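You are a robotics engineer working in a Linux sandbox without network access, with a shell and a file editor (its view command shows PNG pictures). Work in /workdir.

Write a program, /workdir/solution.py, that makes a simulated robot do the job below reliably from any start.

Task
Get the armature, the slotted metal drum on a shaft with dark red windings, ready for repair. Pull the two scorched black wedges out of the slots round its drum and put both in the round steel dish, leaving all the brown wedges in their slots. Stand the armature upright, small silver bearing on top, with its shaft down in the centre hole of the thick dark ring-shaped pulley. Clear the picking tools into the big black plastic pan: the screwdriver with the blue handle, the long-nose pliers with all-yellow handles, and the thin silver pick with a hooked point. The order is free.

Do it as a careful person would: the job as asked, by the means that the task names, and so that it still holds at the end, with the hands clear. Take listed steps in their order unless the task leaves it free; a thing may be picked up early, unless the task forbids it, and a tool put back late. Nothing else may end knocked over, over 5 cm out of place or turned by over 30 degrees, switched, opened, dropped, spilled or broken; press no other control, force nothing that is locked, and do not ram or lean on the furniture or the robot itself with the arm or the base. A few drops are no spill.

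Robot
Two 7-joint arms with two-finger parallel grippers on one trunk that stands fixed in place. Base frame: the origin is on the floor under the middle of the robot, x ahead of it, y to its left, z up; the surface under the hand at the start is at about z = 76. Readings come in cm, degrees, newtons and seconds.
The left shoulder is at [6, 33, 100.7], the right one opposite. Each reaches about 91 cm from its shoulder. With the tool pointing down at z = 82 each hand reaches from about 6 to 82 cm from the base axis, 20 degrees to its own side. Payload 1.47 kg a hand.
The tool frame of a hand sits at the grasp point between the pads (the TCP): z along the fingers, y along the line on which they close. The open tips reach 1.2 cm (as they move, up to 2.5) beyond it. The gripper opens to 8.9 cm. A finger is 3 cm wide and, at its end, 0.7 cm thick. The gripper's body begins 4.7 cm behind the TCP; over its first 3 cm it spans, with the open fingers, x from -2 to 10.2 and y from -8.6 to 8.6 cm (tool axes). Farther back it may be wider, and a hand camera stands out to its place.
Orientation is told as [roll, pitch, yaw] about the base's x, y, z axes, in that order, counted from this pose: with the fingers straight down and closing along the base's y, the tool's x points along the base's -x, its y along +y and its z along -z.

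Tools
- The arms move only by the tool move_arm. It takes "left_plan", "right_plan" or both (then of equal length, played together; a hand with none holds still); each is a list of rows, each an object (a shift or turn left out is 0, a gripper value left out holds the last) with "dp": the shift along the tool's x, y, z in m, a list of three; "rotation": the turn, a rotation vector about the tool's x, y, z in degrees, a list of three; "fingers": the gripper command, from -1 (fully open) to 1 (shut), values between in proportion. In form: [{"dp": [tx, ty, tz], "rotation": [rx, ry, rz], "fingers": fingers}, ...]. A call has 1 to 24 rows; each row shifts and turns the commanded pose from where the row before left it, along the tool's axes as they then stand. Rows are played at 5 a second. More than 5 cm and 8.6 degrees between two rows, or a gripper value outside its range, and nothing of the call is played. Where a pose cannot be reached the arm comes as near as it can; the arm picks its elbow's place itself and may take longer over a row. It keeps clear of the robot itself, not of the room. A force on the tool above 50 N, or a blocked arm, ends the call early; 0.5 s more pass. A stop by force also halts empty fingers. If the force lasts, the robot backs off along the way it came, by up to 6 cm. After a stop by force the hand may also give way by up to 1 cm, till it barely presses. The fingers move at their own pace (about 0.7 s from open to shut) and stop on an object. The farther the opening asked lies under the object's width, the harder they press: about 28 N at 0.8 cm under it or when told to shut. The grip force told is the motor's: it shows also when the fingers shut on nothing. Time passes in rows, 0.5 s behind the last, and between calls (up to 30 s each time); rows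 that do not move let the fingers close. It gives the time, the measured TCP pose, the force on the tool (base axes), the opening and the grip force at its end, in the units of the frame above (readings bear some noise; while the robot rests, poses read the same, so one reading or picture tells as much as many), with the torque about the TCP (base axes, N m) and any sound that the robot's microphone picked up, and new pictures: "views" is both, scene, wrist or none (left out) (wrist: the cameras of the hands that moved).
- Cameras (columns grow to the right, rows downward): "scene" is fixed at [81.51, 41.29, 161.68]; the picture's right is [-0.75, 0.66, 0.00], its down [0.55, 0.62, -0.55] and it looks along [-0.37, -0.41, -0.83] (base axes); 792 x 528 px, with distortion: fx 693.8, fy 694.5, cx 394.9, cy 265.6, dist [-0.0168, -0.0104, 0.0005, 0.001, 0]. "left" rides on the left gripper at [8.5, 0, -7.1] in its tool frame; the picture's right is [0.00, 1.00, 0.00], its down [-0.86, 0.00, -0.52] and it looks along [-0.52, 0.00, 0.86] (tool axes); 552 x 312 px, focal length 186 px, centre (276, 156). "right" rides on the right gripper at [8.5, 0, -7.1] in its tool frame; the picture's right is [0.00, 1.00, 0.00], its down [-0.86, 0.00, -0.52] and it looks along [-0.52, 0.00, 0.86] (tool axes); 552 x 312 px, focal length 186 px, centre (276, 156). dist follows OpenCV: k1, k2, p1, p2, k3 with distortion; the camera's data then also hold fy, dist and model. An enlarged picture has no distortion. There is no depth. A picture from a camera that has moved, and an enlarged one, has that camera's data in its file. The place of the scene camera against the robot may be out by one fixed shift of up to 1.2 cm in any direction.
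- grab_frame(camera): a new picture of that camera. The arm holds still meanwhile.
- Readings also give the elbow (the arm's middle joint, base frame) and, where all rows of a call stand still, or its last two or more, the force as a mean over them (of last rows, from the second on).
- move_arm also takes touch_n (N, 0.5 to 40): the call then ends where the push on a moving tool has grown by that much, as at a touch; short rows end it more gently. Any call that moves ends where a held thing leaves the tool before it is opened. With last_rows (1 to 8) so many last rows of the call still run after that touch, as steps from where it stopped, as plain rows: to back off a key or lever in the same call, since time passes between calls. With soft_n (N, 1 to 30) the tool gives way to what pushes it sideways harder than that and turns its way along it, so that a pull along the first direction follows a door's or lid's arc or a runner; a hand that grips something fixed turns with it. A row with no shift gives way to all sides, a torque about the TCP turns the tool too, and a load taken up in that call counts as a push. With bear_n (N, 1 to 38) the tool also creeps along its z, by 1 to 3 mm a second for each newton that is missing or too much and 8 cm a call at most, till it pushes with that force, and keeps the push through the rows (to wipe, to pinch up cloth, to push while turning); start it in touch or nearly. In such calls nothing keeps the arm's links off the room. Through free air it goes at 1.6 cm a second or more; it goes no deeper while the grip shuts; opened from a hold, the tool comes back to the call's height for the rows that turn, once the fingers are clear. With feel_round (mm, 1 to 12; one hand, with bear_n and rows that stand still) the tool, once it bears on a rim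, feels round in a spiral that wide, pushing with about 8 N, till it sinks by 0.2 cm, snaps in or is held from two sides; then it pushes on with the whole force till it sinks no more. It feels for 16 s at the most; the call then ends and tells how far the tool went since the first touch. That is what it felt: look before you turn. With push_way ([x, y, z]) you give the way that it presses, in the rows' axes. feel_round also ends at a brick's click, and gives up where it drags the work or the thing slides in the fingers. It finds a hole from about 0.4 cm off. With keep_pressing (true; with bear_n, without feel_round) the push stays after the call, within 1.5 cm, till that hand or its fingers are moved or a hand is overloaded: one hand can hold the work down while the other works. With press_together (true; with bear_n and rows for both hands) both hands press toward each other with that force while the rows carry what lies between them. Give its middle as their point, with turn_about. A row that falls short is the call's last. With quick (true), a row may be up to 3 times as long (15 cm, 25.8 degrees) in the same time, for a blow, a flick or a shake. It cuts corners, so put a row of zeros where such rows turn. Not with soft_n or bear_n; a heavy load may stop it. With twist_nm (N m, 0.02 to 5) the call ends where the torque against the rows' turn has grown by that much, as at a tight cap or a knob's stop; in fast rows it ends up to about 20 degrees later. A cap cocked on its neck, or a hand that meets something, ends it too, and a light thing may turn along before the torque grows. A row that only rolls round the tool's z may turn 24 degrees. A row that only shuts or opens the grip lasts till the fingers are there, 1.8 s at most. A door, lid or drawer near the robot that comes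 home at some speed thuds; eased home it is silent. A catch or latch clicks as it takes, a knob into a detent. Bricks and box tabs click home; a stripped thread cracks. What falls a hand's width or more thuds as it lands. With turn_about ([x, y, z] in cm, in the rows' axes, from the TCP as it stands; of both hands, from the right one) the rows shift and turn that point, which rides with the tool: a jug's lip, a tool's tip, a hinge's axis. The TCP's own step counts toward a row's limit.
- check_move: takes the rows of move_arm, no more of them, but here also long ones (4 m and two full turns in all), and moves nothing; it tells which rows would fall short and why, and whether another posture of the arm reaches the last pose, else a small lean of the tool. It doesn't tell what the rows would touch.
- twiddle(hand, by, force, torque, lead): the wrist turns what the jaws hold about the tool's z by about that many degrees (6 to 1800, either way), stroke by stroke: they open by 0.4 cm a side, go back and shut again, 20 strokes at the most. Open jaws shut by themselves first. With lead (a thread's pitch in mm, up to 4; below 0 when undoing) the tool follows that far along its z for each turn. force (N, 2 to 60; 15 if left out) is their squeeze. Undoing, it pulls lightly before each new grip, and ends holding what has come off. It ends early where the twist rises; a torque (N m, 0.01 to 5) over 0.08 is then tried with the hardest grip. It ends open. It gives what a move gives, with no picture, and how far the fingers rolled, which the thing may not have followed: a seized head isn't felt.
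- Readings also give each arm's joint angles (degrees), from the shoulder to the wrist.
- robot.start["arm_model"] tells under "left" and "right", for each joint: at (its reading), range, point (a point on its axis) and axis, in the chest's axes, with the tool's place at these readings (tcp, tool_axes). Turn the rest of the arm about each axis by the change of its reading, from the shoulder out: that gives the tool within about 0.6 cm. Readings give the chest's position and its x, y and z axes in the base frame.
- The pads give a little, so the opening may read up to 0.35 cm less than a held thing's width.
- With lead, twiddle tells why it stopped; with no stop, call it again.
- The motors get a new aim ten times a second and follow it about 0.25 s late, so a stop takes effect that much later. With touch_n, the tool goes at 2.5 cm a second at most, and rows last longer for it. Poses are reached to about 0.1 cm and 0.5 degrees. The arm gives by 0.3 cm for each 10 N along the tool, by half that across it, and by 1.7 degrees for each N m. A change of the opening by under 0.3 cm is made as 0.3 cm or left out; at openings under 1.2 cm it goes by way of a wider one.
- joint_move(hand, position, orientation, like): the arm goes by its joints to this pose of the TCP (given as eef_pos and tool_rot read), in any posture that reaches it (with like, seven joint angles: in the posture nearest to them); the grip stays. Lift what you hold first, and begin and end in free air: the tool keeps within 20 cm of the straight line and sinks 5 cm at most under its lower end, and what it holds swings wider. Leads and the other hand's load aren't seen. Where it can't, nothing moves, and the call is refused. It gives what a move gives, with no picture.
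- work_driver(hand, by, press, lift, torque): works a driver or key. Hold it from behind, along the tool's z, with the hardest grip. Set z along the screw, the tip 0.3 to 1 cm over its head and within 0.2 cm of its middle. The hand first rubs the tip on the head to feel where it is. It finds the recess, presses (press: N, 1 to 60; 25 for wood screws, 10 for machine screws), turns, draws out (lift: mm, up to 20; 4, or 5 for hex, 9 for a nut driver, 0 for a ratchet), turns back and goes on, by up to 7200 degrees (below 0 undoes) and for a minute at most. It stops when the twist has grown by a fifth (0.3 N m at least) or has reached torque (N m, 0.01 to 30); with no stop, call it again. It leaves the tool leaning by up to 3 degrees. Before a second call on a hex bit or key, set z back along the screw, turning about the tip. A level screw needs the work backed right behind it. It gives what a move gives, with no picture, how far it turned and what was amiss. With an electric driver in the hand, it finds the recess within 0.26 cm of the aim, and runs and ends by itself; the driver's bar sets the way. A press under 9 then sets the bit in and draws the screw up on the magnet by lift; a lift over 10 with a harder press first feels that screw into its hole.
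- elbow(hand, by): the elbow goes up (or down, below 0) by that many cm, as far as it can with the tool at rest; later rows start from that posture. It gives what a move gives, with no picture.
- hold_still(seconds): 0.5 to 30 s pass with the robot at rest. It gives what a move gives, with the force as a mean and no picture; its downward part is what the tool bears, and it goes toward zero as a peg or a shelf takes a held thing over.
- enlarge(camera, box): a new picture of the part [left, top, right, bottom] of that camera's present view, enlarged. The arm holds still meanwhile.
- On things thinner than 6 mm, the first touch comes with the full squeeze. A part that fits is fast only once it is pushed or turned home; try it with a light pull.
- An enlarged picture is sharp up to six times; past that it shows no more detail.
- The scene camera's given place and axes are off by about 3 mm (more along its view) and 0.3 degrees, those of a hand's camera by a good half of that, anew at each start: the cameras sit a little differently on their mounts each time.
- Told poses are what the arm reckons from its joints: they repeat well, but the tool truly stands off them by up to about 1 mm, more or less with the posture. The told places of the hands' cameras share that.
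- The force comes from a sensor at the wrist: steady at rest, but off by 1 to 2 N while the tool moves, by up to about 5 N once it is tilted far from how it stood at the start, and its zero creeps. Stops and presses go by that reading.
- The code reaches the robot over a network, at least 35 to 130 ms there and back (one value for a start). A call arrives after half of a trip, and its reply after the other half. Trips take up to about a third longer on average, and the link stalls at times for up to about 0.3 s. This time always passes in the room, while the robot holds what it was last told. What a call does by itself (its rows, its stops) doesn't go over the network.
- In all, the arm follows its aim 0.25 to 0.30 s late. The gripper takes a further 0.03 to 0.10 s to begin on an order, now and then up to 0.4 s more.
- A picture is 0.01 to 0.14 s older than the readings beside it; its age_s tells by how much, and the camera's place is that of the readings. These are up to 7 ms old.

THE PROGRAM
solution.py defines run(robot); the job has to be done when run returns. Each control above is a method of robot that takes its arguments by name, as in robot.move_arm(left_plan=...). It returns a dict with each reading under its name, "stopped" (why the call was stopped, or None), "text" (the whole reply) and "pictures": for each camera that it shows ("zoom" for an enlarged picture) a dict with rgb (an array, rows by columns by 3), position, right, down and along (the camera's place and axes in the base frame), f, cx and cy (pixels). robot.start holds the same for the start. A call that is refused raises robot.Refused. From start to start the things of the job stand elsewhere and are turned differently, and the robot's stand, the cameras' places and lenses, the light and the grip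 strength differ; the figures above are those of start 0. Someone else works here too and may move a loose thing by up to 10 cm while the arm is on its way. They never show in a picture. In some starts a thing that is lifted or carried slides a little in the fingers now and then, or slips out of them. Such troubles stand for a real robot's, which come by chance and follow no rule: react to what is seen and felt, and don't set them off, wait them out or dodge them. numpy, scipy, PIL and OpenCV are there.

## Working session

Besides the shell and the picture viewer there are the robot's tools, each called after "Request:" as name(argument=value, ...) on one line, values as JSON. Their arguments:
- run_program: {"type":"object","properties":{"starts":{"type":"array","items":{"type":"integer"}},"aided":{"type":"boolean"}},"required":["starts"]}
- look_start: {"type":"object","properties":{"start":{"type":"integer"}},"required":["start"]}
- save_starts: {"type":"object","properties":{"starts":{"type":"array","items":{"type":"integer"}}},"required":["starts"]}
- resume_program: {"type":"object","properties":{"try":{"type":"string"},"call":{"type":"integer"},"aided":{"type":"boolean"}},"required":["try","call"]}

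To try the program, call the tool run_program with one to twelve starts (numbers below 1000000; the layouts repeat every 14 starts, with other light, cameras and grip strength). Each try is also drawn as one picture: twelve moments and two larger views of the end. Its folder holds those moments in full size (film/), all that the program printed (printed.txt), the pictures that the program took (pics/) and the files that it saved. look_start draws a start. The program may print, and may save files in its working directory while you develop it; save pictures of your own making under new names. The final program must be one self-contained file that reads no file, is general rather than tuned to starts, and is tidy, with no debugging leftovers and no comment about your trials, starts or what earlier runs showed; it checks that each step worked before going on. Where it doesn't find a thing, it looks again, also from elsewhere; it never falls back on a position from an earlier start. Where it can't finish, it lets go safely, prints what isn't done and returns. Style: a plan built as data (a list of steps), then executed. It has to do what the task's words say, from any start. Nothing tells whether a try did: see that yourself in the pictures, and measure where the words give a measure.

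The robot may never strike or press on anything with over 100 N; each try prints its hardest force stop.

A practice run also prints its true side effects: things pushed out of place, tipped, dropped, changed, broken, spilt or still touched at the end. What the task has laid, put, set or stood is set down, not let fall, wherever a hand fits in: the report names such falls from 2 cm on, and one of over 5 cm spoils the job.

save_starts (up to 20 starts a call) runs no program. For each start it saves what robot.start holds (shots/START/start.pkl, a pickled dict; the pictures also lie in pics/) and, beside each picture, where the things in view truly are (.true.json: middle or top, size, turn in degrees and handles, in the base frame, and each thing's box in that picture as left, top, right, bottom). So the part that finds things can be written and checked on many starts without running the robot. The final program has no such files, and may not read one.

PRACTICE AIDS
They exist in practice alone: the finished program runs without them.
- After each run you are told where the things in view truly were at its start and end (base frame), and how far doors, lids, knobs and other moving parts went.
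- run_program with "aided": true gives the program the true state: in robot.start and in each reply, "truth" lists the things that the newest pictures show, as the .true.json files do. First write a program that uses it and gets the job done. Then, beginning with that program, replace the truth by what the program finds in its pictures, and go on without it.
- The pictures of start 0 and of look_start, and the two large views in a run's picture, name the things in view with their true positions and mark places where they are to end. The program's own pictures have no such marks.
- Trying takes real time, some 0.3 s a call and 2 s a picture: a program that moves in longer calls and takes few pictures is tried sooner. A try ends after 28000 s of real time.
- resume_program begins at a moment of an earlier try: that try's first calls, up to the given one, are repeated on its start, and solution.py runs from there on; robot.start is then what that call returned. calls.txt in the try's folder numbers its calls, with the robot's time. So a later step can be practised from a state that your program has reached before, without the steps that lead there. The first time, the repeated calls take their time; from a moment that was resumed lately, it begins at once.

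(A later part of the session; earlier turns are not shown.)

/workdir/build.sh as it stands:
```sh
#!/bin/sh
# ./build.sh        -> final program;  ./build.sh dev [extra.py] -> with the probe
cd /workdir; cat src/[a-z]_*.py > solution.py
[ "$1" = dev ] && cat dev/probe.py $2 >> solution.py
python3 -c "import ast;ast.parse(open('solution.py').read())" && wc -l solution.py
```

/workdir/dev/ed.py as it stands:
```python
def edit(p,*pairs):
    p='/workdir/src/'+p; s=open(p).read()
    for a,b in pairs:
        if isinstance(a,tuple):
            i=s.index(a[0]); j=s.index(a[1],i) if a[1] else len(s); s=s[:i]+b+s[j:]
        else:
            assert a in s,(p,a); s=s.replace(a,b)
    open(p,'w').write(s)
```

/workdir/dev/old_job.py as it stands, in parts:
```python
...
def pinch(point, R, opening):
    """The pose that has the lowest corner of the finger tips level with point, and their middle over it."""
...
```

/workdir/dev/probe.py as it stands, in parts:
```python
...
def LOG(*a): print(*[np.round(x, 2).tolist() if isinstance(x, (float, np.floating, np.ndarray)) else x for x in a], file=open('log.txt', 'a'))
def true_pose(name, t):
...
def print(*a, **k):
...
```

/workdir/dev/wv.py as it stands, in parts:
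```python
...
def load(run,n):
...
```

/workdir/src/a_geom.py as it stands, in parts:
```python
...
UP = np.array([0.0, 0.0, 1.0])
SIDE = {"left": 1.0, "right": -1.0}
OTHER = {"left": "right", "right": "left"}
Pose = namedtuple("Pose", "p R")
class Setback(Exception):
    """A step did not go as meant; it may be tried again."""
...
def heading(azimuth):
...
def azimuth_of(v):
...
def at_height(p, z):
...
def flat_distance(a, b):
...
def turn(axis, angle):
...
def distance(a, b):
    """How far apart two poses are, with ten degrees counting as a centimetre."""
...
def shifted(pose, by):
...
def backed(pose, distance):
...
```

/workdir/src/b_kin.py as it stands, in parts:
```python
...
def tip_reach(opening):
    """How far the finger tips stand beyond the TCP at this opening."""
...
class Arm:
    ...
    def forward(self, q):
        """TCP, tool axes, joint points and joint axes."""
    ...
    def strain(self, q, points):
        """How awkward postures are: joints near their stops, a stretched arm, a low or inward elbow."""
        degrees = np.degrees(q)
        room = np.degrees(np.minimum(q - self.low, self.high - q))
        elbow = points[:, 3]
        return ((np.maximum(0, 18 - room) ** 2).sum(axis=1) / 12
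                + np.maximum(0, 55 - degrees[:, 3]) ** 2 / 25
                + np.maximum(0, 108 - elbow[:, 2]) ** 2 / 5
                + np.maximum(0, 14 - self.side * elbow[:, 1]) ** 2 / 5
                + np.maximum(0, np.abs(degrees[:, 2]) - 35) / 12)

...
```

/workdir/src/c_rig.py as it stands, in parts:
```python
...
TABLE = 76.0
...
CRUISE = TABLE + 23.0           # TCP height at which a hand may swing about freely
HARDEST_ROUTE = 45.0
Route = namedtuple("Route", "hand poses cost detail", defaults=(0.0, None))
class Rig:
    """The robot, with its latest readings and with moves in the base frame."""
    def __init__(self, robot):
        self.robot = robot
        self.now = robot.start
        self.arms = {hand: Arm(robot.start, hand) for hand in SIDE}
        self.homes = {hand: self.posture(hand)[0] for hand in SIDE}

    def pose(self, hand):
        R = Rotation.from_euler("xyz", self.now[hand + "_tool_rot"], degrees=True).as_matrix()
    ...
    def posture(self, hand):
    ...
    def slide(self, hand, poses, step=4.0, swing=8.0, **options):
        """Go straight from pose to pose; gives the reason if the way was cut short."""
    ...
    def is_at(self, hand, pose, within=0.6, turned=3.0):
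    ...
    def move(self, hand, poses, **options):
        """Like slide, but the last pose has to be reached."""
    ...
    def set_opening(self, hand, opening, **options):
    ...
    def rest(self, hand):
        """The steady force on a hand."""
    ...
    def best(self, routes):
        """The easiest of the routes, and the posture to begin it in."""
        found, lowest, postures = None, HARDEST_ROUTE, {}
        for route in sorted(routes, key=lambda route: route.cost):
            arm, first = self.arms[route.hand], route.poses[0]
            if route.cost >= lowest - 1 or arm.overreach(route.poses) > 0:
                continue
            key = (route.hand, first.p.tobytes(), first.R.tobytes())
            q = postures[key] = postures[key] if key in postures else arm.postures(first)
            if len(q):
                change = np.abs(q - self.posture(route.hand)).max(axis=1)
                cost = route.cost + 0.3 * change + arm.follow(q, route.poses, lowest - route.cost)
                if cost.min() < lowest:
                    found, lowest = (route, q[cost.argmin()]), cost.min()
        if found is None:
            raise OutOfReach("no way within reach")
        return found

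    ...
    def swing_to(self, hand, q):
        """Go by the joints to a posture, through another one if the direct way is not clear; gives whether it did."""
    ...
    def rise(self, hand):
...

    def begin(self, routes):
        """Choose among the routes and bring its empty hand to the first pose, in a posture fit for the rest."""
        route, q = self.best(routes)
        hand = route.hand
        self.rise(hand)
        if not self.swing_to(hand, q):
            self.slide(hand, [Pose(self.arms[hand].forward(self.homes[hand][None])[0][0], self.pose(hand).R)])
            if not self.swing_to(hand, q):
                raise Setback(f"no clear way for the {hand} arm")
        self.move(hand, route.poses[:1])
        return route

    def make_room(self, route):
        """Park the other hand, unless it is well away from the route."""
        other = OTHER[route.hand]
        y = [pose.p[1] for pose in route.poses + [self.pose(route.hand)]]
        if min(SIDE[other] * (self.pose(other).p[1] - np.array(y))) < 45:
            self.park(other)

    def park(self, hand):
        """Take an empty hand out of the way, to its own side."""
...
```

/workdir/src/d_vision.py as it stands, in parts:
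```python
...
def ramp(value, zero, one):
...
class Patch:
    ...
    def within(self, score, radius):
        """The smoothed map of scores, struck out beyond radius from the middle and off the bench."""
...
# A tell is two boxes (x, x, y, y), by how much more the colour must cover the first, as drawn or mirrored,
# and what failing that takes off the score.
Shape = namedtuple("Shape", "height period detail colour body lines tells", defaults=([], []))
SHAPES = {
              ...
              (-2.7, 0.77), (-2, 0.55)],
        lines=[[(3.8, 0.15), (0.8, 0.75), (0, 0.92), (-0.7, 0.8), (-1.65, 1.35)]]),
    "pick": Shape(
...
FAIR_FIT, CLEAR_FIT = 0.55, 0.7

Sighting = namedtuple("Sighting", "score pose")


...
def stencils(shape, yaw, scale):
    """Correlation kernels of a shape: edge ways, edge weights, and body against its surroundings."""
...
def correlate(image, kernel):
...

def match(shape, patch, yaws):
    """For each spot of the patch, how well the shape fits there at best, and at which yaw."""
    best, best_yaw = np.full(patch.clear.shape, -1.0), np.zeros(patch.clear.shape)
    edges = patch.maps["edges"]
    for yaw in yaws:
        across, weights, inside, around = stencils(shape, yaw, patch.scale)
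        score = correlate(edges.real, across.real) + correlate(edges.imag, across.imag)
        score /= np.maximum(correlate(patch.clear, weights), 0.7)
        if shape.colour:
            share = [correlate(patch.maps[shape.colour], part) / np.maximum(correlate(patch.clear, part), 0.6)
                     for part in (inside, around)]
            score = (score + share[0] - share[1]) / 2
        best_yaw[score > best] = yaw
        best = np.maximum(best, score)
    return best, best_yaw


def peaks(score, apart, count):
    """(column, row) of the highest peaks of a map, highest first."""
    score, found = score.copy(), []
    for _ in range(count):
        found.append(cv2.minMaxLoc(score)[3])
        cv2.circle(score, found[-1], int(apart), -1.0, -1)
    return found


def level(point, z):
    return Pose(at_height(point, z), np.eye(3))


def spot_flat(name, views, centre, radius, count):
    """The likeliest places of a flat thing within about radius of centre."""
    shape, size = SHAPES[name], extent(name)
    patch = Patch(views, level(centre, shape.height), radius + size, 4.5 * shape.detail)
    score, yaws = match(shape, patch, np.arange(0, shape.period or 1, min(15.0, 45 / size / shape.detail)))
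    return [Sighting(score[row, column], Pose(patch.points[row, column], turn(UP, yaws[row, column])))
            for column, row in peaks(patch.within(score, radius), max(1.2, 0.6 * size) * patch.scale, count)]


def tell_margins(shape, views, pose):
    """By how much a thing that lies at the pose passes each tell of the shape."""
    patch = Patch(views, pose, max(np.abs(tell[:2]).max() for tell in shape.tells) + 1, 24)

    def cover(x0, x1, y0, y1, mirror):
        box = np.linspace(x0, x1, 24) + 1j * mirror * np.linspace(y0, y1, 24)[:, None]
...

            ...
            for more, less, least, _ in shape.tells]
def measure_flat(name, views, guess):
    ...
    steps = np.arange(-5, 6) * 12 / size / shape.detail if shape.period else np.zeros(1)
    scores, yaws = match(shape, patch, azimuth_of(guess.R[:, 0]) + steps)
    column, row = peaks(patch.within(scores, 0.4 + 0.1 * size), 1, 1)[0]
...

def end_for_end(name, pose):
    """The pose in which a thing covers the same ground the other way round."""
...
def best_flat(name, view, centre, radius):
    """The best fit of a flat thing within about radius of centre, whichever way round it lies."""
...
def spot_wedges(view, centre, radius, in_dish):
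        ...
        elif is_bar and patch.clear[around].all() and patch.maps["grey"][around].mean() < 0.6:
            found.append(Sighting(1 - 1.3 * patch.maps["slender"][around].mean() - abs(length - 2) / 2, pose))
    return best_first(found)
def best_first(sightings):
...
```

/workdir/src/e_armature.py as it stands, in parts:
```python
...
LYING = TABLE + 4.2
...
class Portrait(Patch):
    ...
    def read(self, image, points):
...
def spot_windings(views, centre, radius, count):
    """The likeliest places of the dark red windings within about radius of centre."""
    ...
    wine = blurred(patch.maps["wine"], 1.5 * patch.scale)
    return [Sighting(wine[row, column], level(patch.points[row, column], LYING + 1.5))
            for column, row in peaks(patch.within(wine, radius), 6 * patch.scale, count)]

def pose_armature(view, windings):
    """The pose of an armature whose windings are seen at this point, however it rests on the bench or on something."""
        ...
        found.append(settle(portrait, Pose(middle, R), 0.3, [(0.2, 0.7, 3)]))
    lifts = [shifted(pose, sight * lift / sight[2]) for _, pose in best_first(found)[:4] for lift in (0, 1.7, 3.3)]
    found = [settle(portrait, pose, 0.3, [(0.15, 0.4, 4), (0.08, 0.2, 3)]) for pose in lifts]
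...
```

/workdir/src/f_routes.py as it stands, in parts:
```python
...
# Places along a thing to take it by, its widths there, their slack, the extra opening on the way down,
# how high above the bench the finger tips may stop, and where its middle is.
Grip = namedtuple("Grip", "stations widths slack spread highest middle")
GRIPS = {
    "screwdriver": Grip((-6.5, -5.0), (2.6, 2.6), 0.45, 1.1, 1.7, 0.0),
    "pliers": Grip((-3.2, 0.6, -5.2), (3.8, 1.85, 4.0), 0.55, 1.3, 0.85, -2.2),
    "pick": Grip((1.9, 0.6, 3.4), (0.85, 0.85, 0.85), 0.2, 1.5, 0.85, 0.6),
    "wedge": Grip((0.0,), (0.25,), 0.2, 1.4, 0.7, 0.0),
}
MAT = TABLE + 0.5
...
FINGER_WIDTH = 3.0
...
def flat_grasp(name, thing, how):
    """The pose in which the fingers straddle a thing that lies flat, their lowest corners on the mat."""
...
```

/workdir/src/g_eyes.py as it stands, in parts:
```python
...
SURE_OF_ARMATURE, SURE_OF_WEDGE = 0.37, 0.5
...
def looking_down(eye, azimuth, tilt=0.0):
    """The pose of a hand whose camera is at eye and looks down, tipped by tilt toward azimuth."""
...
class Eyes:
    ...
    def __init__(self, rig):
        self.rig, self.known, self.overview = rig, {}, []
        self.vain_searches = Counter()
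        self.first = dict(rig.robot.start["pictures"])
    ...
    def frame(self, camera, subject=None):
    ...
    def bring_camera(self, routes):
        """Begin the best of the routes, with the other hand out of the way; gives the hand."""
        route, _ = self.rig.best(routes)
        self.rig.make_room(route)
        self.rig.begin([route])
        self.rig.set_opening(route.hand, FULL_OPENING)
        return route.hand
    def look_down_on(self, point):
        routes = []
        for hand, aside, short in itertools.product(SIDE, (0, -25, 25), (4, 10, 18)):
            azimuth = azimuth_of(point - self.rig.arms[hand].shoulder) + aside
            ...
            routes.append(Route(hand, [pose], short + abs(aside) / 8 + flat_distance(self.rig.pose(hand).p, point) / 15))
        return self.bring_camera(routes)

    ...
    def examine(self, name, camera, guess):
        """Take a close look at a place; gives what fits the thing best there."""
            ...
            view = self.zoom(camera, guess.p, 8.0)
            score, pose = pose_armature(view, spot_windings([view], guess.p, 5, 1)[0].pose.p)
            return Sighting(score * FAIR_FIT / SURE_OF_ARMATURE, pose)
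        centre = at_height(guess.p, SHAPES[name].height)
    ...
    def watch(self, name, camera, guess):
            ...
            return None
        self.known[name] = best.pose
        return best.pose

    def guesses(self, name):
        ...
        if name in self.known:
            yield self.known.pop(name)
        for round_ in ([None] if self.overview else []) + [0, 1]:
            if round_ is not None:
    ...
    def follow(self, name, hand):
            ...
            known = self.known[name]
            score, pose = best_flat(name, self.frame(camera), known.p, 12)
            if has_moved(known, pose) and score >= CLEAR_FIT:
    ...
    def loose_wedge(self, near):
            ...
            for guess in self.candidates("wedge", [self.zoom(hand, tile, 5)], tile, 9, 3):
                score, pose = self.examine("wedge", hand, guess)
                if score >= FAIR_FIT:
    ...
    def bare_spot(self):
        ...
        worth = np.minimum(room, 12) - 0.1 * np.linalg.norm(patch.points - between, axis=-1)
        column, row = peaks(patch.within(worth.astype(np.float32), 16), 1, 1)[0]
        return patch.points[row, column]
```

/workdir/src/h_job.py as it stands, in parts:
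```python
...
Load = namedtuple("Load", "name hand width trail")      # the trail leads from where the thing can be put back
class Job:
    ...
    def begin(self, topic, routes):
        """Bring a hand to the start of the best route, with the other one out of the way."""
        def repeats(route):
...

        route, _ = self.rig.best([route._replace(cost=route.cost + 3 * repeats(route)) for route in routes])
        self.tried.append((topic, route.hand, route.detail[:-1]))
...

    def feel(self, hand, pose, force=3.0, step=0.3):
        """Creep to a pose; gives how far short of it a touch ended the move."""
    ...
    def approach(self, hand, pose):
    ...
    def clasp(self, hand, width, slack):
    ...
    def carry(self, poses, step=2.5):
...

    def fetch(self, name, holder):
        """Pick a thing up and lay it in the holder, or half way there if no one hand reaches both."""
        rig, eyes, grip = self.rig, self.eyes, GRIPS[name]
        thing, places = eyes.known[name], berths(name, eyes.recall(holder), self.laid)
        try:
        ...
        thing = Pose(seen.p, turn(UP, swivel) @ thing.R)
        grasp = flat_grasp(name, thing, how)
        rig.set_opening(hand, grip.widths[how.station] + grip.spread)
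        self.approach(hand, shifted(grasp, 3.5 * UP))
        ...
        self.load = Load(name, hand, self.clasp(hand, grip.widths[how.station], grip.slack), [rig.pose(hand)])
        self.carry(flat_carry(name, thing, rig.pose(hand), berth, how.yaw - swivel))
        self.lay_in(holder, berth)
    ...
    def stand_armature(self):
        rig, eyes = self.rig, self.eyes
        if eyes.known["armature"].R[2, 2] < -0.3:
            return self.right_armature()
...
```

```bash
cd /workdir; cat > dev/refuse.py <<'E'

_c2 = Rig.call
def call2(self, control, **a):
    if control != 'joint_move': return _c2(self, control, **a)
    hand = a['hand']; q0 = self.posture(hand)[0]; q1 = np.radians(a['like']); arm = self.arms[hand]
    path = q0 + np.linspace(0, 1, 30)[:, None] * (q1 - q0); tcp = arm.forward(path)[0]
    d = tcp[-1] - tcp[0]; s = np.clip((tcp - tcp[0]) @ d / max(d @ d, 1e-6), 0, 1)
    dev = np.linalg.norm(tcp - tcp[0] - s[:, None] * d, axis=1).max(); sink = min(tcp[0, 2], tcp[-1, 2]) - tcp[:, 2].min()
    info = [hand, 'dev', round(dev), 'sink', round(sink, 1), np.degrees(q0).round().astype(int).tolist(), '->', np.degrees(q1).round().astype(int).tolist(), np.round(a['position']).tolist(), 'other', self.pose(OTHER[hand]).p.round().tolist()]
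    try: r = _c2(self, control, **a)
    except Setback: LOG('NO ', *info); raise
    LOG('ok ', *info); return r
Rig.call = call2
def run(robot):
    job = Job(robot); rig, eyes = job.rig, job.eyes
    LOG('range', np.degrees([rig.arms['left'].low, rig.arms['left'].high]).round())
    for h in SIDE: rig.park(h)
    for p in [(29.3, 25.3), (60, -15), (27, 20), (67, -15), (26, 30), (30, -20), (25, -30), (28, 0), (28, 40), (80, 5), (24, 12), (35, -40), (30, 25)]:
        LOG('P', p)
        try: eyes.look_down_on(np.array([*p, 77.0]))
        except Setback as e: LOG('FAIL', str(e))
E
./build.sh dev dev/refuse.py
```

```text
1831 solution.py
```

Request:
run_program(starts=[77], aided=true)

```text
start 77: the program ran to its end; ended at 124 s after 82 calls; force stops 0; side effects: none; picture: runs/018_start77/film.png
truly, at the start (base frame, cm): scorched slot wedge middle [64.1, 0.1, 83.7], turned -132.0 degrees; steel parts dish middle [38.5, -24.5, 78.1], turned -83.0 degrees; scorched slot wedge middle [61.6, 2.0, 83.3], turned -132.0 degrees; armature middle [62.7, 0.2, 80.2], turned -132.0 degrees; pulley bore top [75.2, 3.1, 76.8], turned -90.0 degrees; screwdriver middle [67.0, -20.1, 77.8], turned 17.0 degrees; drain pan middle [30.8, 20.9, 78.9], turned -163.0 degrees; long nose pliers middle [69.5, -24.1, 77.0], turned 14.0 degrees; hook pick middle [59.7, 6.9, 76.9], turned -32.0 degrees; compressor shaft middle [57.6, 20.4, 87.8], turned to -0.0 degrees (shut 0.0, open 360.0); compressor middle [58.0, 21.1, 82.0], turned -90.0 degrees; socket wrench middle [53.4, 10.0, 76.8], turned 4.0 degrees; armature bearing middle [60.4, -2.4, 82.9], turned to -0.0 degrees (shut 0.0, open 360.0); slot wedge middle [64.2, 1.8, 82.9], turned -132.0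 degrees; cold chisel middle [62.9, 13.3, 77.0], turned 1.0 degrees; wire scrap middle [54.5, -1.6, 76.6], turned -82.0 degrees
truly, at the end (base frame, cm): scorched slot wedge middle [64.1, 0.1, 83.7], turned -132.0 degrees; steel parts dish middle [38.5, -24.5, 78.1], turned -83.0 degrees; scorched slot wedge middle [61.6, 2.0, 83.3], turned -132.0 degrees; armature middle [62.7, 0.2, 80.2], turned -132.0 degrees; pulley bore top [75.2, 3.1, 76.8], turned -90.0 degrees; screwdriver middle [67.0, -20.1, 77.8], turned 17.0 degrees; drain pan middle [30.8, 20.9, 78.9], turned -163.0 degrees; long nose pliers middle [69.5, -24.1, 77.0], turned 14.0 degrees; hook pick middle [59.7, 6.9, 76.9], turned -32.0 degrees; compressor shaft middle [57.6, 20.4, 87.8], turned to -0.0 degrees (shut 0.0, open 360.0); compressor middle [58.0, 21.1, 82.0], turned -90.0 degrees; socket wrench middle [53.4, 10.0, 76.8], turned 4.0 degrees
truly, parts that move: compressor shaft turns from 0 (shut) to 360 (open) degrees: -0 at the start, -0 to -0 on the way, -0 at the end; armature bearing turns from 0 (shut) to 360 (open) degrees: -0 at the start, -0 to -0 on the way, -0 at the end; long nose pliers handle turns from 0 (shut) to 32 (open) degrees: 0 at the start, 0 to 0 on the way, 0 at the end; puller tip slides from -50 (shut) to 20 (open) mm: -0 at the start, -0 to -0 on the way, -0 at the end; pulley bearing turns from 0 (shut) to 360 (open) degrees: -0 at the start, -0 to -0 on the way, -0 at the end
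```

```bash
cd /workdir; grep -v REFUSED runs/018_start77/log.txt | tr -d ','
```

```text
range [[-175.0 -116.0 -175.0 -3.0 -175.0 -95.0 -175.0] [175.0 118.0 175.0 181.0 175.0 178.0 175.0]]
ok  left dev 10 sink 0.0 [94 -26 -57 117 -22 79 -136] -> [-43 -30 -13 127 -7 82 6] [22.0 62.0 107.0] other [41.0 -22.0 108.0]
ok  right dev 7 sink 0.0 [89 -41 -49 118 -30 92 -133] -> [-43 -30 -13 127 -7 82 6] [22.0 -62.0 107.0] other [22.0 62.0 107.0]
P (29.3 25.3)
NO  left dev 30 sink 0.0 [-42 -30 -14 127 -7 82 6] -> [-28 -66 4 159 -152 -65 130] [22.0 28.0 100.0] other [22.0 -62.0 107.0]
ok  left dev 12 sink 0.0 [-42 -30 -14 127 -7 82 6] -> [-35 -63 -5 143 -80 9 68] [34.0 53.0 137.0] other [22.0 -62.0 107.0]
NO  left dev 35 sink 0.0 [16 -46 -2 134 81 -60 -94] -> [-28 -66 4 159 -152 -65 130] [22.0 28.0 100.0] other [22.0 -62.0 107.0]
ok  left dev 12 sink 0.0 [16 -46 -2 134 81 -60 -94] -> [-35 -83 -5 143 -80 9 68] [22.0 44.0 147.0] other [22.0 -62.0 107.0]
NO  left dev 32 sink 0.0 [13 -58 14 133 78 -67 -96] -> [-28 -66 4 159 -152 -65 130] [22.0 28.0 100.0] other [22.0 -62.0 107.0]
ok  left dev 26 sink 0.0 [13 -58 14 133 78 -67 -96] -> [94 -26 -57 117 -22 79 -136] [44.0 15.0 104.0] other [22.0 -62.0 107.0]
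NO  left dev 27 sink 0.0 [92 -25 -56 117 -21 78 -137] -> [-28 -66 4 159 -152 -65 130] [22.0 28.0 100.0] other [22.0 -62.0 107.0]
NO  left dev 27 sink 0.0 [92 -25 -55 117 -21 78 -137] -> [-28 -66 4 159 -152 -65 130] [22.0 28.0 100.0] other [22.0 -62.0 107.0]
ok  left dev 12 sink 0.0 [92 -25 -55 117 -21 78 -137] -> [32 -60 -25 138 -87 7 -4] [43.0 31.0 138.0] other [22.0 -62.0 107.0]
NO  left dev 5 sink 0.0 [2 -49 -16 130 -106 -19 29] -> [-28 -66 4 159 -152 -65 130] [22.0 28.0 100.0] other [22.0 -62.0 107.0]
ok  left dev 3 sink 0.0 [2 -49 -16 130 -106 -19 29] -> [32 -80 -25 138 -87 7 -4] [30.0 39.0 147.0] other [22.0 -62.0 107.0]
NO  left dev 9 sink 0.0 [-26 -54 -21 131 -83 -48 23] -> [-28 -66 4 159 -152 -65 130] [22.0 28.0 100.0] other [22.0 -62.0 107.0]
ok  left dev 25 sink 0.0 [-26 -54 -21 131 -83 -48 23] -> [94 -26 -57 117 -22 79 -136] [44.0 15.0 104.0] other [22.0 -62.0 107.0]
NO  left dev 27 sink 0.0 [92 -25 -56 117 -21 78 -137] -> [-28 -66 4 159 -152 -65 130] [22.0 28.0 100.0] other [22.0 -62.0 107.0]
FAIL no clear way for the left arm
P (60 -15)
ok  left dev 4 sink 0.0 [92 -25 -56 117 -21 78 -137] -> [71 16 -31 107 16 29 -11] [54.0 -10.0 100.0] other [22.0 -62.0 107.0]
P (27 20)
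ok  left dev 21 sink 0.0 [69 16 -29 107 15 28 -10] -> [103 -70 -9 162 142 -77 -107] [21.0 24.0 100.0] other [22.0 -62.0 107.0]
P (67 -15)
ok  left dev 25 sink 0.0 [102 -69 -9 162 142 -76 -108] -> [58 26 -23 93 17 33 -11] [61.0 -10.0 100.0] other [22.0 -62.0 107.0]
P (26 30)
NO  left dev 25 sink 0.0 [60 26 -25 92 18 34 -11] -> [64 -74 3 162 156 -75 -120] [18.0 31.0 100.0] other [22.0 -62.0 107.0]
ok  left dev 12 sink 0.0 [60 26 -25 92 18 34 -11] -> [62 -39 -11 127 87 -21 -65] [46.0 13.0 134.0] other [22.0 -62.0 107.0]
NO  left dev 3 sink 0.0 [58 -38 -9 126 90 -18 -67] -> [64 -74 3 162 156 -75 -120] [18.0 31.0 100.0] other [22.0 -62.0 107.0]
ok  left dev 1 sink 0.0 [58 -38 -9 126 90 -18 -67] -> [62 -59 -11 127 87 -21 -65] [40.0 25.0 145.0] other [22.0 -62.0 107.0]
NO  left dev 7 sink 0.0 [31 -56 -4 129 94 3 -58] -> [64 -74 3 162 156 -75 -120] [18.0 31.0 100.0] other [22.0 -62.0 107.0]
ok  left dev 13 sink 0.0 [31 -56 -4 129 94 3 -58] -> [94 -26 -57 117 -22 79 -136] [44.0 15.0 104.0] other [22.0 -62.0 107.0]
NO  left dev 27 sink 0.0 [91 -24 -56 117 -20 79 -137] -> [64 -74 3 162 156 -75 -120] [18.0 31.0 100.0] other [22.0 -62.0 107.0]
NO  left dev 27 sink 0.0 [91 -25 -55 117 -20 79 -137] -> [64 -74 3 162 156 -75 -120] [18.0 31.0 100.0] other [22.0 -62.0 107.0]
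ok  left dev 13 sink 0.0 [91 -25 -55 117 -20 79 -137] -> [78 -64 -26 140 68 2 -129] [40.0 13.0 136.0] other [22.0 -62.0 107.0]
NO  left dev 7 sink 0.0 [15 -49 -4 138 102 50 -136] -> [64 -74 3 162 156 -75 -120] [18.0 31.0 100.0] other [22.0 -62.0 107.0]
ok  left dev 6 sink 0.0 [15 -49 -4 138 102 50 -136] -> [78 -84 -26 140 68 2 -129] [37.0 26.0 143.0] other [22.0 -62.0 107.0]
NO  left dev 12 sink 0.0 [16 -56 -21 138 105 60 -134] -> [64 -74 3 162 156 -75 -120] [18.0 31.0 100.0] other [22.0 -62.0 107.0]
ok  left dev 8 sink 0.0 [16 -56 -21 138 105 60 -134] -> [94 -26 -57 117 -22 79 -136] [44.0 15.0 104.0] other [22.0 -62.0 107.0]
NO  left dev 27 sink 0.0 [92 -25 -56 117 -21 78 -137] -> [64 -74 3 162 156 -75 -120] [18.0 31.0 100.0] other [22.0 -62.0 107.0]
FAIL no clear way for the left arm
P (30 -20)
ok  left dev 5 sink 0.0 [92 -25 -56 117 -21 78 -137] -> [32 -14 33 137 18 24 -13] [27.0 -13.0 100.0] other [22.0 -62.0 107.0]
P (25 -30)
NO  left dev 0 sink 0.0 [34 -14 32 138 17 24 -13] -> [49 2 25 123 -2 24 2] [23.0 -23.0 100.0] other [22.0 -62.0 107.0]
ok  left dev 0 sink 0.0 [34 -14 32 138 17 24 -13] -> [41 -21 28 130 7 24 -6] [24.0 -17.0 112.0] other [22.0 -62.0 107.0]
NO  left dev 1 sink 0.0 [41 -21 28 130 7 24 -5] -> [49 2 25 123 -2 24 2] [23.0 -23.0 100.0] other [22.0 -62.0 107.0]
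ok  left dev 1 sink 0.0 [41 -21 28 130 7 24 -5] -> [41 -41 28 130 7 24 -6] [19.0 -13.0 128.0] other [22.0 -62.0 107.0]
NO  left dev 2 sink 0.0 [43 -40 27 130 6 24 -4] -> [49 2 25 123 -2 24 2] [23.0 -23.0 100.0] other [22.0 -62.0 107.0]
ok  left dev 6 sink 0.0 [43 -40 27 130 6 24 -4] -> [94 -26 -57 117 -22 79 -136] [44.0 15.0 104.0] other [22.0 -62.0 107.0]
NO  left dev 7 sink 0.0 [92 -25 -56 117 -20 79 -137] -> [49 2 25 123 -2 24 2] [23.0 -23.0 100.0] other [22.0 -62.0 107.0]
NO  left dev 7 sink 0.0 [92 -25 -56 117 -20 79 -137] -> [49 2 25 123 -2 24 2] [23.0 -23.0 100.0] other [22.0 -62.0 107.0]
ok  left dev 2 sink 0.0 [92 -25 -56 117 -20 79 -137] -> [70 -26 -15 120 -11 51 -68] [36.0 -3.0 118.0] other [22.0 -62.0 107.0]
NO  left dev 2 sink 0.0 [68 -26 -14 119 -10 52 -68] -> [49 2 25 123 -2 24 2] [23.0 -23.0 100.0] other [22.0 -62.0 107.0]
ok  left dev 1 sink 0.0 [68 -26 -14 119 -10 52 -68] -> [70 -46 -15 120 -11 51 -68] [33.0 5.0 132.0] other [22.0 -62.0 107.0]
NO  left dev 5 sink 0.0 [69 -46 -15 120 -10 51 -69] -> [49 2 25 123 -2 24 2] [23.0 -23.0 100.0] other [22.0 -62.0 107.0]
ok  left dev 3 sink 0.0 [69 -46 -15 120 -10 51 -69] -> [94 -26 -57 117 -22 79 -136] [44.0 15.0 104.0] other [22.0 -62.0 107.0]
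NO  left dev 7 sink 0.0 [95 -27 -58 116 -23 80 -135] -> [49 2 25 123 -2 24 2] [23.0 -23.0 100.0] other [22.0 -62.0 107.0]
FAIL no clear way for the left arm
P (28 0)
ok  left dev 11 sink 0.0 [95 -27 -58 116 -23 80 -135] -> [19 -68 33 164 48 55 -36] [24.0 6.0 100.0] other [22.0 -62.0 107.0]
P (28 40)
NO  left dev 26 sink 0.0 [18 -68 33 164 49 56 -36] -> [26 -69 -2 160 155 -67 -132] [21.0 38.0 100.0] other [22.0 -62.0 107.0]
ok  left dev 9 sink 0.0 [18 -68 33 164 49 56 -36] -> [22 -83 16 162 102 -6 -84] [32.0 24.0 128.0] other [22.0 -62.0 107.0]
NO  left dev 9 sink 0.0 [48 -78 10 164 85 -30 -76] -> [26 -69 -2 160 155 -67 -132] [21.0 38.0 100.0] other [22.0 -62.0 107.0]
ok  left dev 1 sink 0.0 [48 -78 10 164 85 -30 -76] -> [22 -103 16 162 102 -6 -84] [22.0 28.0 136.0] other [22.0 -62.0 107.0]
NO  left dev 8 sink 0.0 [87 -82 17 161 77 -69 -85] -> [26 -69 -2 160 155 -67 -132] [21.0 38.0 100.0] other [22.0 -62.0 107.0]
ok  left dev 29 sink 0.0 [87 -82 17 161 77 -69 -85] -> [94 -26 -57 117 -22 79 -136] [44.0 15.0 104.0] other [22.0 -62.0 107.0]
NO  left dev 23 sink 0.0 [92 -25 -56 117 -20 78 -137] -> [26 -69 -2 160 155 -67 -132] [21.0 38.0 100.0] other [22.0 -62.0 107.0]
NO  left dev 23 sink 0.0 [92 -25 -56 117 -20 79 -137] -> [26 -69 -2 160 155 -67 -132] [21.0 38.0 100.0] other [22.0 -62.0 107.0]
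ok  left dev 12 sink 0.0 [92 -25 -56 117 -20 79 -137] -> [59 -62 -29 138 67 6 -134] [46.0 24.0 135.0] other [22.0 -62.0 107.0]
NO  left dev 9 sink 0.0 [28 -50 -18 136 91 32 -144] -> [26 -69 -2 160 155 -67 -132] [21.0 38.0 100.0] other [22.0 -62.0 107.0]
ok  left dev 3 sink 0.0 [28 -50 -18 136 91 32 -144] -> [59 -82 -29 138 67 6 -134] [39.0 35.0 142.0] other [22.0 -62.0 107.0]
NO  left dev 11 sink 0.0 [25 -63 -28 136 95 40 -143] -> [26 -69 -2 160 155 -67 -132] [21.0 38.0 100.0] other [22.0 -62.0 107.0]
ok  left dev 9 sink 0.0 [25 -63 -28 136 95 40 -143] -> [94 -26 -57 117 -22 79 -136] [44.0 15.0 104.0] other [22.0 -62.0 107.0]
NO  left dev 23 sink 0.0 [91 -25 -56 117 -20 78 -137] -> [26 -69 -2 160 155 -67 -132] [21.0 38.0 100.0] other [22.0 -62.0 107.0]
FAIL no clear way for the left arm
P (80 5)
ok  left dev 7 sink 0.0 [91 -25 -56 117 -20 78 -137] -> [38 29 -22 88 17 35 -10] [73.0 8.0 100.0] other [22.0 -62.0 107.0]
P (24 12)
ok  left dev 30 sink 0.0 [40 29 -23 88 19 35 -12] -> [121 -66 -16 160 136 -74 -108] [19.0 18.0 100.0] other [22.0 -62.0 107.0]
P (35 -40)
ok  right dev 24 sink 0.0 [-43 -29 -14 126 -7 83 6] -> [-58 -55 12 154 -147 -57 132] [28.0 -38.0 100.0] other [19.0 18.0 100.0]
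P (30 25)
ok  left dev 1 sink 0.0 [119 -65 -15 160 137 -72 -110] -> [90 -69 -10 162 141 -76 -107] [23.0 27.0 100.0] other [28.0 -38.0 100.0]
```

```bash
cd /workdir; python3 - <<'E'
import sys; sys.path.insert(0,'dev')
from ed import edit
edit('b_kin.py',
('''        """How awkward postures are: joints near their stops, a stretched arm, a low or inward elbow."""''',
 '''        """How awkward postures are: joints near their stops, a stretched or folded arm, a low or inward elbow."""'''),
('''                + np.maximum(0, 108 - elbow''','''                + np.maximum(0, degrees[:, 3] - 148) ** 2 / 10
                + np.maximum(0, 108 - elbow'''))
edit('c_rig.py',
('''        self.homes = {hand: self.posture(hand)[0] for hand in SIDE}
''','''        self.homes = {hand: self.posture(hand)[0] for hand in SIDE}
        self.refused = {hand: [] for hand in SIDE}      # poses to which no way was found
'''),
('''        found, lowest, postures = None, HARDEST_ROUTE, {}
        for route in sorted(routes, key=lambda route: route.cost):
''','''        def weighed(route):
            refusals = sum(distance(pose, route.poses[0]) < 6 for pose in self.refused[route.hand])
            return route._replace(cost=route.cost + min(15, 8 * refusals))

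        found, lowest, postures = None, HARDEST_ROUTE, {}
        for route in sorted(map(weighed, routes), key=lambda route: route.cost):
'''),
(('    def begin(self, routes):','    def make_room'),'''    def begin(self, routes, prepare=None):
        """Choose among the routes and bring its empty hand to the first pose, in a posture fit for the rest."""
        for _ in range(4):
            route, q = self.best(routes)
            hand = route.hand
            if prepare:
                prepare(route)
            self.rise(hand)
            if self.swing_to(hand, q):
                self.move(hand, route.poses[:1])
                return route
            self.refused[hand].append(route.poses[0])
            self.slide(hand, [Pose(self.arms[hand].forward(self.homes[hand][None])[0][0], self.pose(hand).R)])
        raise Setback(f"no clear way for the {hand} arm")

'''))
edit('d_vision.py',
('''# and what failing that takes off the score.
Shape = namedtuple("Shape", "height period detail colour body lines tells", defaults=([], []))''',
'''# and what failing that takes off the score. Gapes are the angles to which a thing with a pivot may stand open.
Shape = namedtuple("Shape", "height period detail colour body lines tells gapes", defaults=([], [], (0,)))'''),
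('''(-0.7, 0.8), (-1.65, 1.35)]]),''','''(-0.7, 0.8), (-1.65, 1.35)]],
        gapes=(0, 11, 22, 32)),'''),
('''Sighting = namedtuple("Sighting", "score pose")
''','''Sighting = namedtuple("Sighting", "score pose gape", defaults=(0,))


def opened(shape, gape):
    """The shape with its two halves spread by this angle about the pivot."""
    def spread(line):
        points = np.array(line, float) @ [1, 1j]
        points *= np.exp(0.5j * np.radians(gape) * np.sign(points.real))
        return np.column_stack([points.real, points.imag])

    return shape._replace(body=spread(shape.body), lines=[spread(line) for line in shape.lines])
'''),
(('def match(shape, patch, yaws):','def peaks'),'''def match(shape, patch, yaws):
    """For each spot of the patch, how well the shape fits there at best, and at which yaw and gape."""
    best, best_form = np.full(patch.clear.shape, -1.0), np.zeros(patch.clear.shape + (2,))
    edges = patch.maps["edges"]
    for yaw, gape in itertools.product(yaws, shape.gapes):
        across, weights, inside, around = stencils(opened(shape, gape), yaw, patch.scale)
        score = correlate(edges.real, across.real) + correlate(edges.imag, across.imag)
        score /= np.maximum(correlate(patch.clear, weights), 0.7)
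        if shape.colour:
            share = [correlate(patch.maps[shape.colour], part) / np.maximum(correlate(patch.clear, part), 0.6)
                     for part in (inside, around)]
            score = (score + share[0] - share[1]) / 2
        best_form[score > best] = yaw, gape
        best = np.maximum(best, score)
    return best, best_form


'''),
(('def peaks','def level'),'''def peaks(score, apart, count):
    """(row, column) of the highest peaks of a map, highest first."""
    score, found = score.copy(), []
    for _ in range(count):
        peak = cv2.minMaxLoc(score)[3]
        cv2.circle(score, peak, int(apart), -1.0, -1)
        found.append(peak[::-1])
    return found


def best_fits(shape, patch, yaws, radius, apart, count):
    """Where the shape fits best within radius of the middle of the patch."""
    scores, forms = match(shape, patch, yaws)
    return [Sighting(scores[cell], Pose(patch.points[cell], turn(UP, forms[cell][0])), forms[cell][1])
            for cell in peaks(patch.within(scores, radius), apart * patch.scale, count)]


'''),
(('    score, yaws = match(shape, patch, np.arange','def tell_margins'),'''    yaws = np.arange(0, shape.period or 1, min(15.0, 45 / size / shape.detail))
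    return best_fits(shape, patch, yaws, radius, max(1.2, 0.6 * size), count)


'''),
(('    scores, yaws = match(shape, patch, azimuth_of','def end_for_end'),'''    fit = best_fits(shape, patch, azimuth_of(guess.R[:, 0]) + steps, 0.4 + 0.1 * size, 0, 1)[0]
    if not shape.tells:
        return fit
    failings = ramp(np.array(tell_margins(shape, views, fit.pose)), 0, -0.1)
    return fit._replace(score=fit.score - failings @ [tell[-1] for tell in shape.tells])


'''),
('1 - 1.3 * patch.maps["slender"]','1 - patch.maps["slender"]'))
edit('e_armature.py',
('''    return [Sighting(wine[row, column], level(patch.points[row, column], LYING + 1.5))
            for column, row in peaks(patch.within(wine, radius), 6 * patch.scale, count)]''',
'''    return [Sighting(wine[cell], level(patch.points[cell], LYING + 1.5))
            for cell in peaks(patch.within(wine, radius), 6 * patch.scale, count)]'''),
('''[shifted(pose, sight * lift / sight[2]) for _, pose in best_first(found)[:4] for lift''','''[shifted(s.pose, sight * lift / sight[2]) for s in best_first(found)[:4] for lift'''))
edit('f_routes.py',
('''# how high above the bench the finger tips may stop, and where its middle is.
Grip = namedtuple("Grip", "stations widths slack spread highest middle")''',
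'''# how high above the bench the finger tips may stop, how far they press into it as they shut, and the thing's middle.
Grip = namedtuple("Grip", "stations widths slack spread highest press middle")'''),
('0.45, 1.1, 1.7, 0.0)','0.45, 1.1, 1.7, -0.05, 0.0)'),
('0.55, 1.3, 0.85, -2.2)','0.55, 1.3, 0.85, 0.0, -2.2)'),
('0.2, 1.5, 0.85, 0.6)','0.2, 1.5, 0.85, -0.03, 0.6)'),
('Grip((0.0,), (0.25,), 0.2, 1.4, 0.7, 0.0)','Grip((0.0, 1.1, -1.1), (0.3, 0.3, 0.3), 0.22, 1.4, 0.7, 0.15, 0.0)'))
edit('g_eyes.py',
('''        self.rig, self.known, self.overview = rig, {}, []
''','''        self.rig, self.known, self.gapes, self.overview = rig, {}, {}, []
'''),
('''        route, _ = self.rig.best(routes)
        self.rig.make_room(route)
        self.rig.begin([route])
''','''        route = self.rig.begin(routes, self.rig.make_room)
'''),
(('        for hand, aside, short in itertools.product(SIDE, (0, -25','        return self.bring_camera(routes)'),'''        for hand, aside, short in itertools.product(SIDE, (0, -25, 25, -60, 60), (4, 10, 18, -4)):
            azimuth = azimuth_of(point - self.rig.arms[hand].shoulder) + aside
            eye = at_height(point, CRUISE + 11) - short * heading(azimuth)
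            pose = looking_down(eye, azimuth, 1.6 * (short - 4) if short < 0 else short - 4)
            if abs(short) == 4 and self.rig.is_at(hand, pose, within=5, turned=12):
                return hand
            crossing = max(0.0, -SIDE[hand] * point[1] - 5) / 3
            way = flat_distance(self.rig.pose(hand).p, point) / 15
            routes.append(Route(hand, [pose], abs(short - 4) + abs(aside) / 8 + crossing + way))
'''),
('''            score, pose = pose_armature(view, spot_windings([view], guess.p, 5, 1)[0].pose.p)
            return Sighting(score * FAIR_FIT / SURE_OF_ARMATURE, pose)''',
'''            fit = pose_armature(view, spot_windings([view], guess.p, 5, 1)[0].pose.p)
            return fit._replace(score=fit.score * FAIR_FIT / SURE_OF_ARMATURE)'''),
('''        self.known[name] = best.pose
        return best.pose''','''        self.known[name], self.gapes[name] = best.pose, best.gape
        return best.pose'''),
('''            yield self.known.pop(name)
''','''            yield self.known[name]
            del self.known[name]
'''),
('''            score, pose = best_flat(name, self.frame(camera), known.p, 12)''','''            score, pose, _ = best_flat(name, self.frame(camera), known.p, 12)'''),
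('''                score, pose = self.examine("wedge", hand, guess)''','''                score, pose, _ = self.examine("wedge", hand, guess)'''),
('''        column, row = peaks(patch.within(worth.astype(np.float32), 16), 1, 1)[0]
        return patch.points[row, column]''','''        return patch.points[peaks(patch.within(worth.astype(np.float32), 16), 1, 1)[0]]'''))
edit('h_job.py',
(('        route, _ = self.rig.best([route._replace','    def feel'),'''        routes = [route._replace(cost=route.cost + 3 * repeats(route)) for route in routes]
        route = self.rig.begin(routes, lambda route: self.rig.park(OTHER[route.hand]))
        self.tried.append((topic, route.hand, route.detail[:-1]))
        return route

'''),
(('        grasp = flat_grasp(name, thing, how)\n','        self.carry(flat_carry'),'''        self.pinch(name, hand, flat_grasp(name, thing, how), how.station)
'''),
('''    def fetch(self, name, holder):''','''    def pinch(self, name, hand, grasp, station):
        """Feel down to the bench on both sides of a thing, and shut the fingers on it."""
        rig, grip = self.rig, GRIPS[name]
        width, lever = grip.widths[station], abs(grip.stations[station]) + FINGER_WIDTH / 2
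        opening = rig.set_opening(hand, width + grip.spread + lever * np.radians(self.eyes.gapes.get(name, 0)))
        growth = tip_reach(width) - tip_reach(opening)
        on_mat = backed(grasp, -growth)
        self.approach(hand, shifted(on_mat, 3.5 * UP))
        self.feel(hand, shifted(on_mat, -0.9 * UP))
        if MAT + rig.pose(hand).p[2] - on_mat.p[2] > TABLE + grip.highest:
            raise Setback(f"the fingers did not get down beside the {name}")
        rig.slide(hand, [shifted(backed(rig.pose(hand), growth), -grip.press * UP)])
        self.load = Load(name, hand, self.clasp(hand, width, grip.slack), [rig.pose(hand)])

    def fetch(self, name, holder):'''),
("        rig, eyes, grip = self.rig, self.eyes, GRIPS[name]\n        thing, places","        rig, eyes = self.rig, self.eyes\n        thing, places"))
E
cat > /tmp/t.py <<'E'
exec(open('/workdir/dev/wv.py').read())
import time
for run,ns in (('017_start77',(109,111,112,113,115,292,295)),):
  for n in ns:
    v,d=load(run,n); t=true_pose('pliers',d['truth']['long nose pliers']); t0=time.time()
    s=best_flat('pliers',v,at_height(t.p,77.1),3); print(n,round(s.score,2),(s.pose.p-t.p).round(1),round(azimuth_of(s.pose.R[:,0])),s.gape,d['truth']['long nose pliers']['yaw'],round(time.time()-t0,1))
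for n in (114,293):
    v,d=load('017_start77',n); t0=time.time()
    print([(round(s.score,2),s.pose.p.round(1),s.gape) for s in spot_flat('pliers',[v],np.array([40,0,77.]),22,3)],time.time()-t0)
vs=[load('017_start77',n)[0] for n in (1,2,3,4)]; t0=time.time()
print([(round(s.score,2),s.pose.p.round(1),s.gape) for s in spot_flat('pliers',vs,np.array([52,0,77.]),56,3)],time.time()-t0)
E
python3 /tmp/t.py
```

```text
109 0.67 [-0.1 -0.1  0. ] 15 0.0 14.0 5.3
111 0.76 [-0.1  0.   0. ] 15 0.0 14.0 5.3
112 0.84 [-0.3  0.   0. ] 15 0.0 14.0 5.4
113 0.84 [ 0.8 -1.1  0.5] 52 22.0 40.0 5.2
115 0.83 [ 0.8 -1.2  0.5] 50 22.0 40.0 5.5
292 0.83 [ 1.1 -1.1  0.5] 52 22.0 40.0 5.2
295 0.83 [ 1.1 -1.1  0.5] 52 22.0 40.0 5.3
[(np.float64(0.85), array([41.6,  2.2, 77.1]), np.float64(22.0)), (np.float64(0.41), array([37.6, -7.3, 77.1]), np.float64(32.0)), (np.float64(0.4), array([33.8, -4.2, 77.1]), np.float64(11.0))] 7.024650812149048
[(np.float64(0.8), array([42. ,  2.2, 77.1]), np.float64(22.0)), (np.float64(0.41), array([37.8, -7.3, 77.1]), np.float64(32.0)), (np.float64(0.39), array([34. , -4.2, 77.1]), np.float64(11.0))] 6.905787706375122
[(np.float64(0.82), array([ 71.3, -22.9,  77.1]), np.float64(0.0)), (np.float64(0.67), array([ 61.6, -25.6,  77.1]), np.float64(0.0)), (np.float64(0.38), array([92.2, 12.4, 77.1]), np.float64(0.0))] 37.13672709465027
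```

```bash
cd /workdir; python3 - <<'E'
import sys; sys.path.insert(0,'dev')
from ed import edit
edit('g_eyes.py',
('(4, 10, 18, -4)','(4, 10, 18, -6)'),('1.6 * (short - 4) if short < 0 else short - 4','short - 4'),('abs(short) == 4 and','short <= 4 and'))
edit('d_vision.py',('    return best_fits(shape, patch, yaws, radius, max(1.2','    return best_fits(shape._replace(gapes=shape.gapes[::2]), patch, yaws, radius, max(1.2'))
E
./build.sh dev dev/refuse.py
```

```text
1864 solution.py
```

Request:
run_program(starts=[77], aided=true)

```text
start 77: the program ran to its end; ended at 75 s after 36 calls; force stops 0; side effects: none; picture: runs/019_start77/film.png
truly, at the start (base frame, cm): scorched slot wedge middle [64.1, 0.1, 83.7], turned -132.0 degrees; steel parts dish middle [38.5, -24.5, 78.1], turned -83.0 degrees; scorched slot wedge middle [61.6, 2.0, 83.3], turned -132.0 degrees; armature middle [62.7, 0.2, 80.2], turned -132.0 degrees; pulley bore top [75.2, 3.1, 76.8], turned -90.0 degrees; screwdriver middle [67.0, -20.1, 77.8], turned 17.0 degrees; drain pan middle [30.8, 20.9, 78.9], turned -163.0 degrees; long nose pliers middle [69.5, -24.1, 77.0], turned 14.0 degrees; hook pick middle [59.7, 6.9, 76.9], turned -32.0 degrees; compressor shaft middle [57.6, 20.4, 87.8], turned to -0.0 degrees (shut 0.0, open 360.0); compressor middle [58.0, 21.1, 82.0], turned -90.0 degrees; socket wrench middle [53.4, 10.0, 76.8], turned 4.0 degrees; armature bearing middle [60.4, -2.4, 82.9], turned to -0.0 degrees (shut 0.0, open 360.0); slot wedge middle [64.2, 1.8, 82.9], turned -132.0 degrees; cold chisel middle [62.9, 13.3, 77.0], turned 1.0 degrees; wire scrap middle [54.5, -1.6, 76.6], turned -82.0 degrees
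truly, at the end (base frame, cm): scorched slot wedge middle [64.1, 0.1, 83.7], turned -132.0 degrees; steel parts dish middle [38.5, -24.5, 78.1], turned -83.0 degrees; scorched slot wedge middle [61.6, 2.0, 83.3], turned -132.0 degrees; armature middle [62.7, 0.2, 80.2], turned -132.0 degrees; pulley bore top [75.2, 3.1, 76.8], turned -90.0 degrees; screwdriver middle [67.0, -20.1, 77.8], turned 17.0 degrees; drain pan middle [30.8, 20.9, 78.9], turned -163.0 degrees; long nose pliers middle [69.5, -24.1, 77.0], turned 14.0 degrees; hook pick middle [59.7, 6.9, 76.9], turned -32.0 degrees; compressor shaft middle [57.6, 20.4, 87.8], turned to -0.0 degrees (shut 0.0, open 360.0); compressor middle [58.0, 21.1, 82.0], turned -90.0 degrees; socket wrench middle [53.4, 10.0, 76.8], turned 4.0 degrees
truly, parts that move: compressor shaft turns from 0 (shut) to 360 (open) degrees: -0 at the start, -0 to -0 on the way, -0 at the end; armature bearing turns from 0 (shut) to 360 (open) degrees: -0 at the start, -0 to -0 on the way, -0 at the end; long nose pliers handle turns from 0 (shut) to 32 (open) degrees: 0 at the start, 0 to 0 on the way, 0 at the end; puller tip slides from -50 (shut) to 20 (open) mm: -0 at the start, -0 to -0 on the way, -0 at the end; pulley bearing turns from 0 (shut) to 360 (open) degrees: -0 at the start, -0 to -0 on the way, -0 at the end
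```

```bash
cd /workdir; grep -v REFUSED runs/019_start77/log.txt | tr -d ',' | cut -c1-130
```

```text
range [[-175.0 -116.0 -175.0 -3.0 -175.0 -95.0 -175.0] [175.0 118.0 175.0 181.0 175.0 178.0 175.0]]
ok  left dev 10 sink 0.0 [94 -26 -57 117 -22 79 -136] -> [-43 -30 -13 127 -7 82 6] [22.0 62.0 107.0] other [41.0 -22.0 108.0]
ok  right dev 7 sink 0.0 [89 -41 -49 118 -30 92 -133] -> [-43 -30 -13 127 -7 82 6] [22.0 -62.0 107.0] other [22.0 62.0 107.0]
P (29.3 25.3)
ok  left dev 27 sink 0.0 [-42 -30 -14 127 -7 82 6] -> [-12 -47 -15 153 -160 -61 105] [24.0 31.0 100.0] other [22.0 -62.0 107.0]
P (60 -15)
ok  right dev 11 sink 0.0 [-43 -30 -14 127 -7 82 6] -> [-11 -17 30 140 18 24 -13] [53.0 -17.0 100.0] other [24.0 31.0 100.0]
P (27 20)
ok  right dev 11 sink 0.0 [-10 -16 28 140 18 24 -14] -> [-57 -29 -3 127 -2 82 0] [22.0 -62.0 107.0] other [24.0 30.0 100.0]
ok  left dev 0 sink 0.0 [-16 -46 -13 153 -158 -63 101] -> [-12 -45 -9 154 -153 -65 94] [23.0 26.0 100.0] other [22.0 -62.0 107.0]
P (67 -15)
ok  left dev 29 sink 0.0 [-12 -45 -9 154 -154 -65 94] -> [-43 -30 -13 127 -7 82 6] [22.0 62.0 107.0] other [22.0 -62.0 107.0]
ok  right dev 13 sink 0.0 [-58 -29 -3 127 -1 82 0] -> [-15 -2 31 127 3 24 -2] [60.0 -17.0 100.0] other [22.0 62.0 107.0]
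P (26 30)
ok  left dev 24 sink 0.0 [-43 -30 -14 127 -7 82 6] -> [-36 -22 -14 143 -157 -74 54] [23.0 37.0 100.0] other [60.0 -17.0 100.0]
P (30 -20)
ok  right dev 14 sink 0.0 [-16 -2 33 127 2 23 -2] -> [2 -42 -14 151 -158 -57 107] [25.0 -26.0 100.0] other [23.0 37.0 100.0]
P (25 -30)
ok  right dev 1 sink 0.4 [1 -42 -13 151 -157 -58 106] -> [-37 -23 -14 144 -158 -75 52] [22.0 -37.0 100.0] other [23.0 37.0 100.0]
P (28 0)
ok  right dev 23 sink 0.0 [-37 -23 -14 144 -158 -75 52] -> [-57 -29 -3 127 -2 82 0] [22.0 -62.0 107.0] other [23.0 37.0 100.0]
ok  left dev 6 sink 0.0 [-38 -22 -12 143 -156 -75 53] -> [-8 -41 34 144 -131 -53 124] [24.0 6.0 100.0] other [22.0 -62.0 107.0]
P (28 40)
ok  left dev 9 sink 0.0 [-10 -42 34 144 -129 -54 122] -> [-56 -19 -15 140 -155 -72 57] [22.0 45.0 100.0] other [22.0 -62.0 107.0]
P (80 5)
ok  left dev 25 sink 0.0 [-55 -19 -15 140 -155 -72 58] -> [-6 31 34 87 -28 37 16] [73.0 8.0 100.0] other [22.0 -62.0 107.0]
P (24 12)
ok  left dev 16 sink 0.0 [-6 31 33 87 -27 36 16] -> [24 -41 -14 150 -158 -57 108] [22.0 19.0 100.0] other [22.0 -62.0 107.0]
P (35 -40)
ok  right dev 26 sink 0.0 [-58 -29 -3 127 -1 82 0] -> [-38 -52 6 152 -161 -51 153] [28.0 -38.0 100.0] other [22.0 19.0 100.0]
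P (30 25)
ok  left dev 1 sink 0.0 [19 -41 -12 151 -155 -58 104] -> [-11 -46 -14 153 -159 -60 106] [24.0 30.0 100.0] other [28.0 -38.0 100.0]
```

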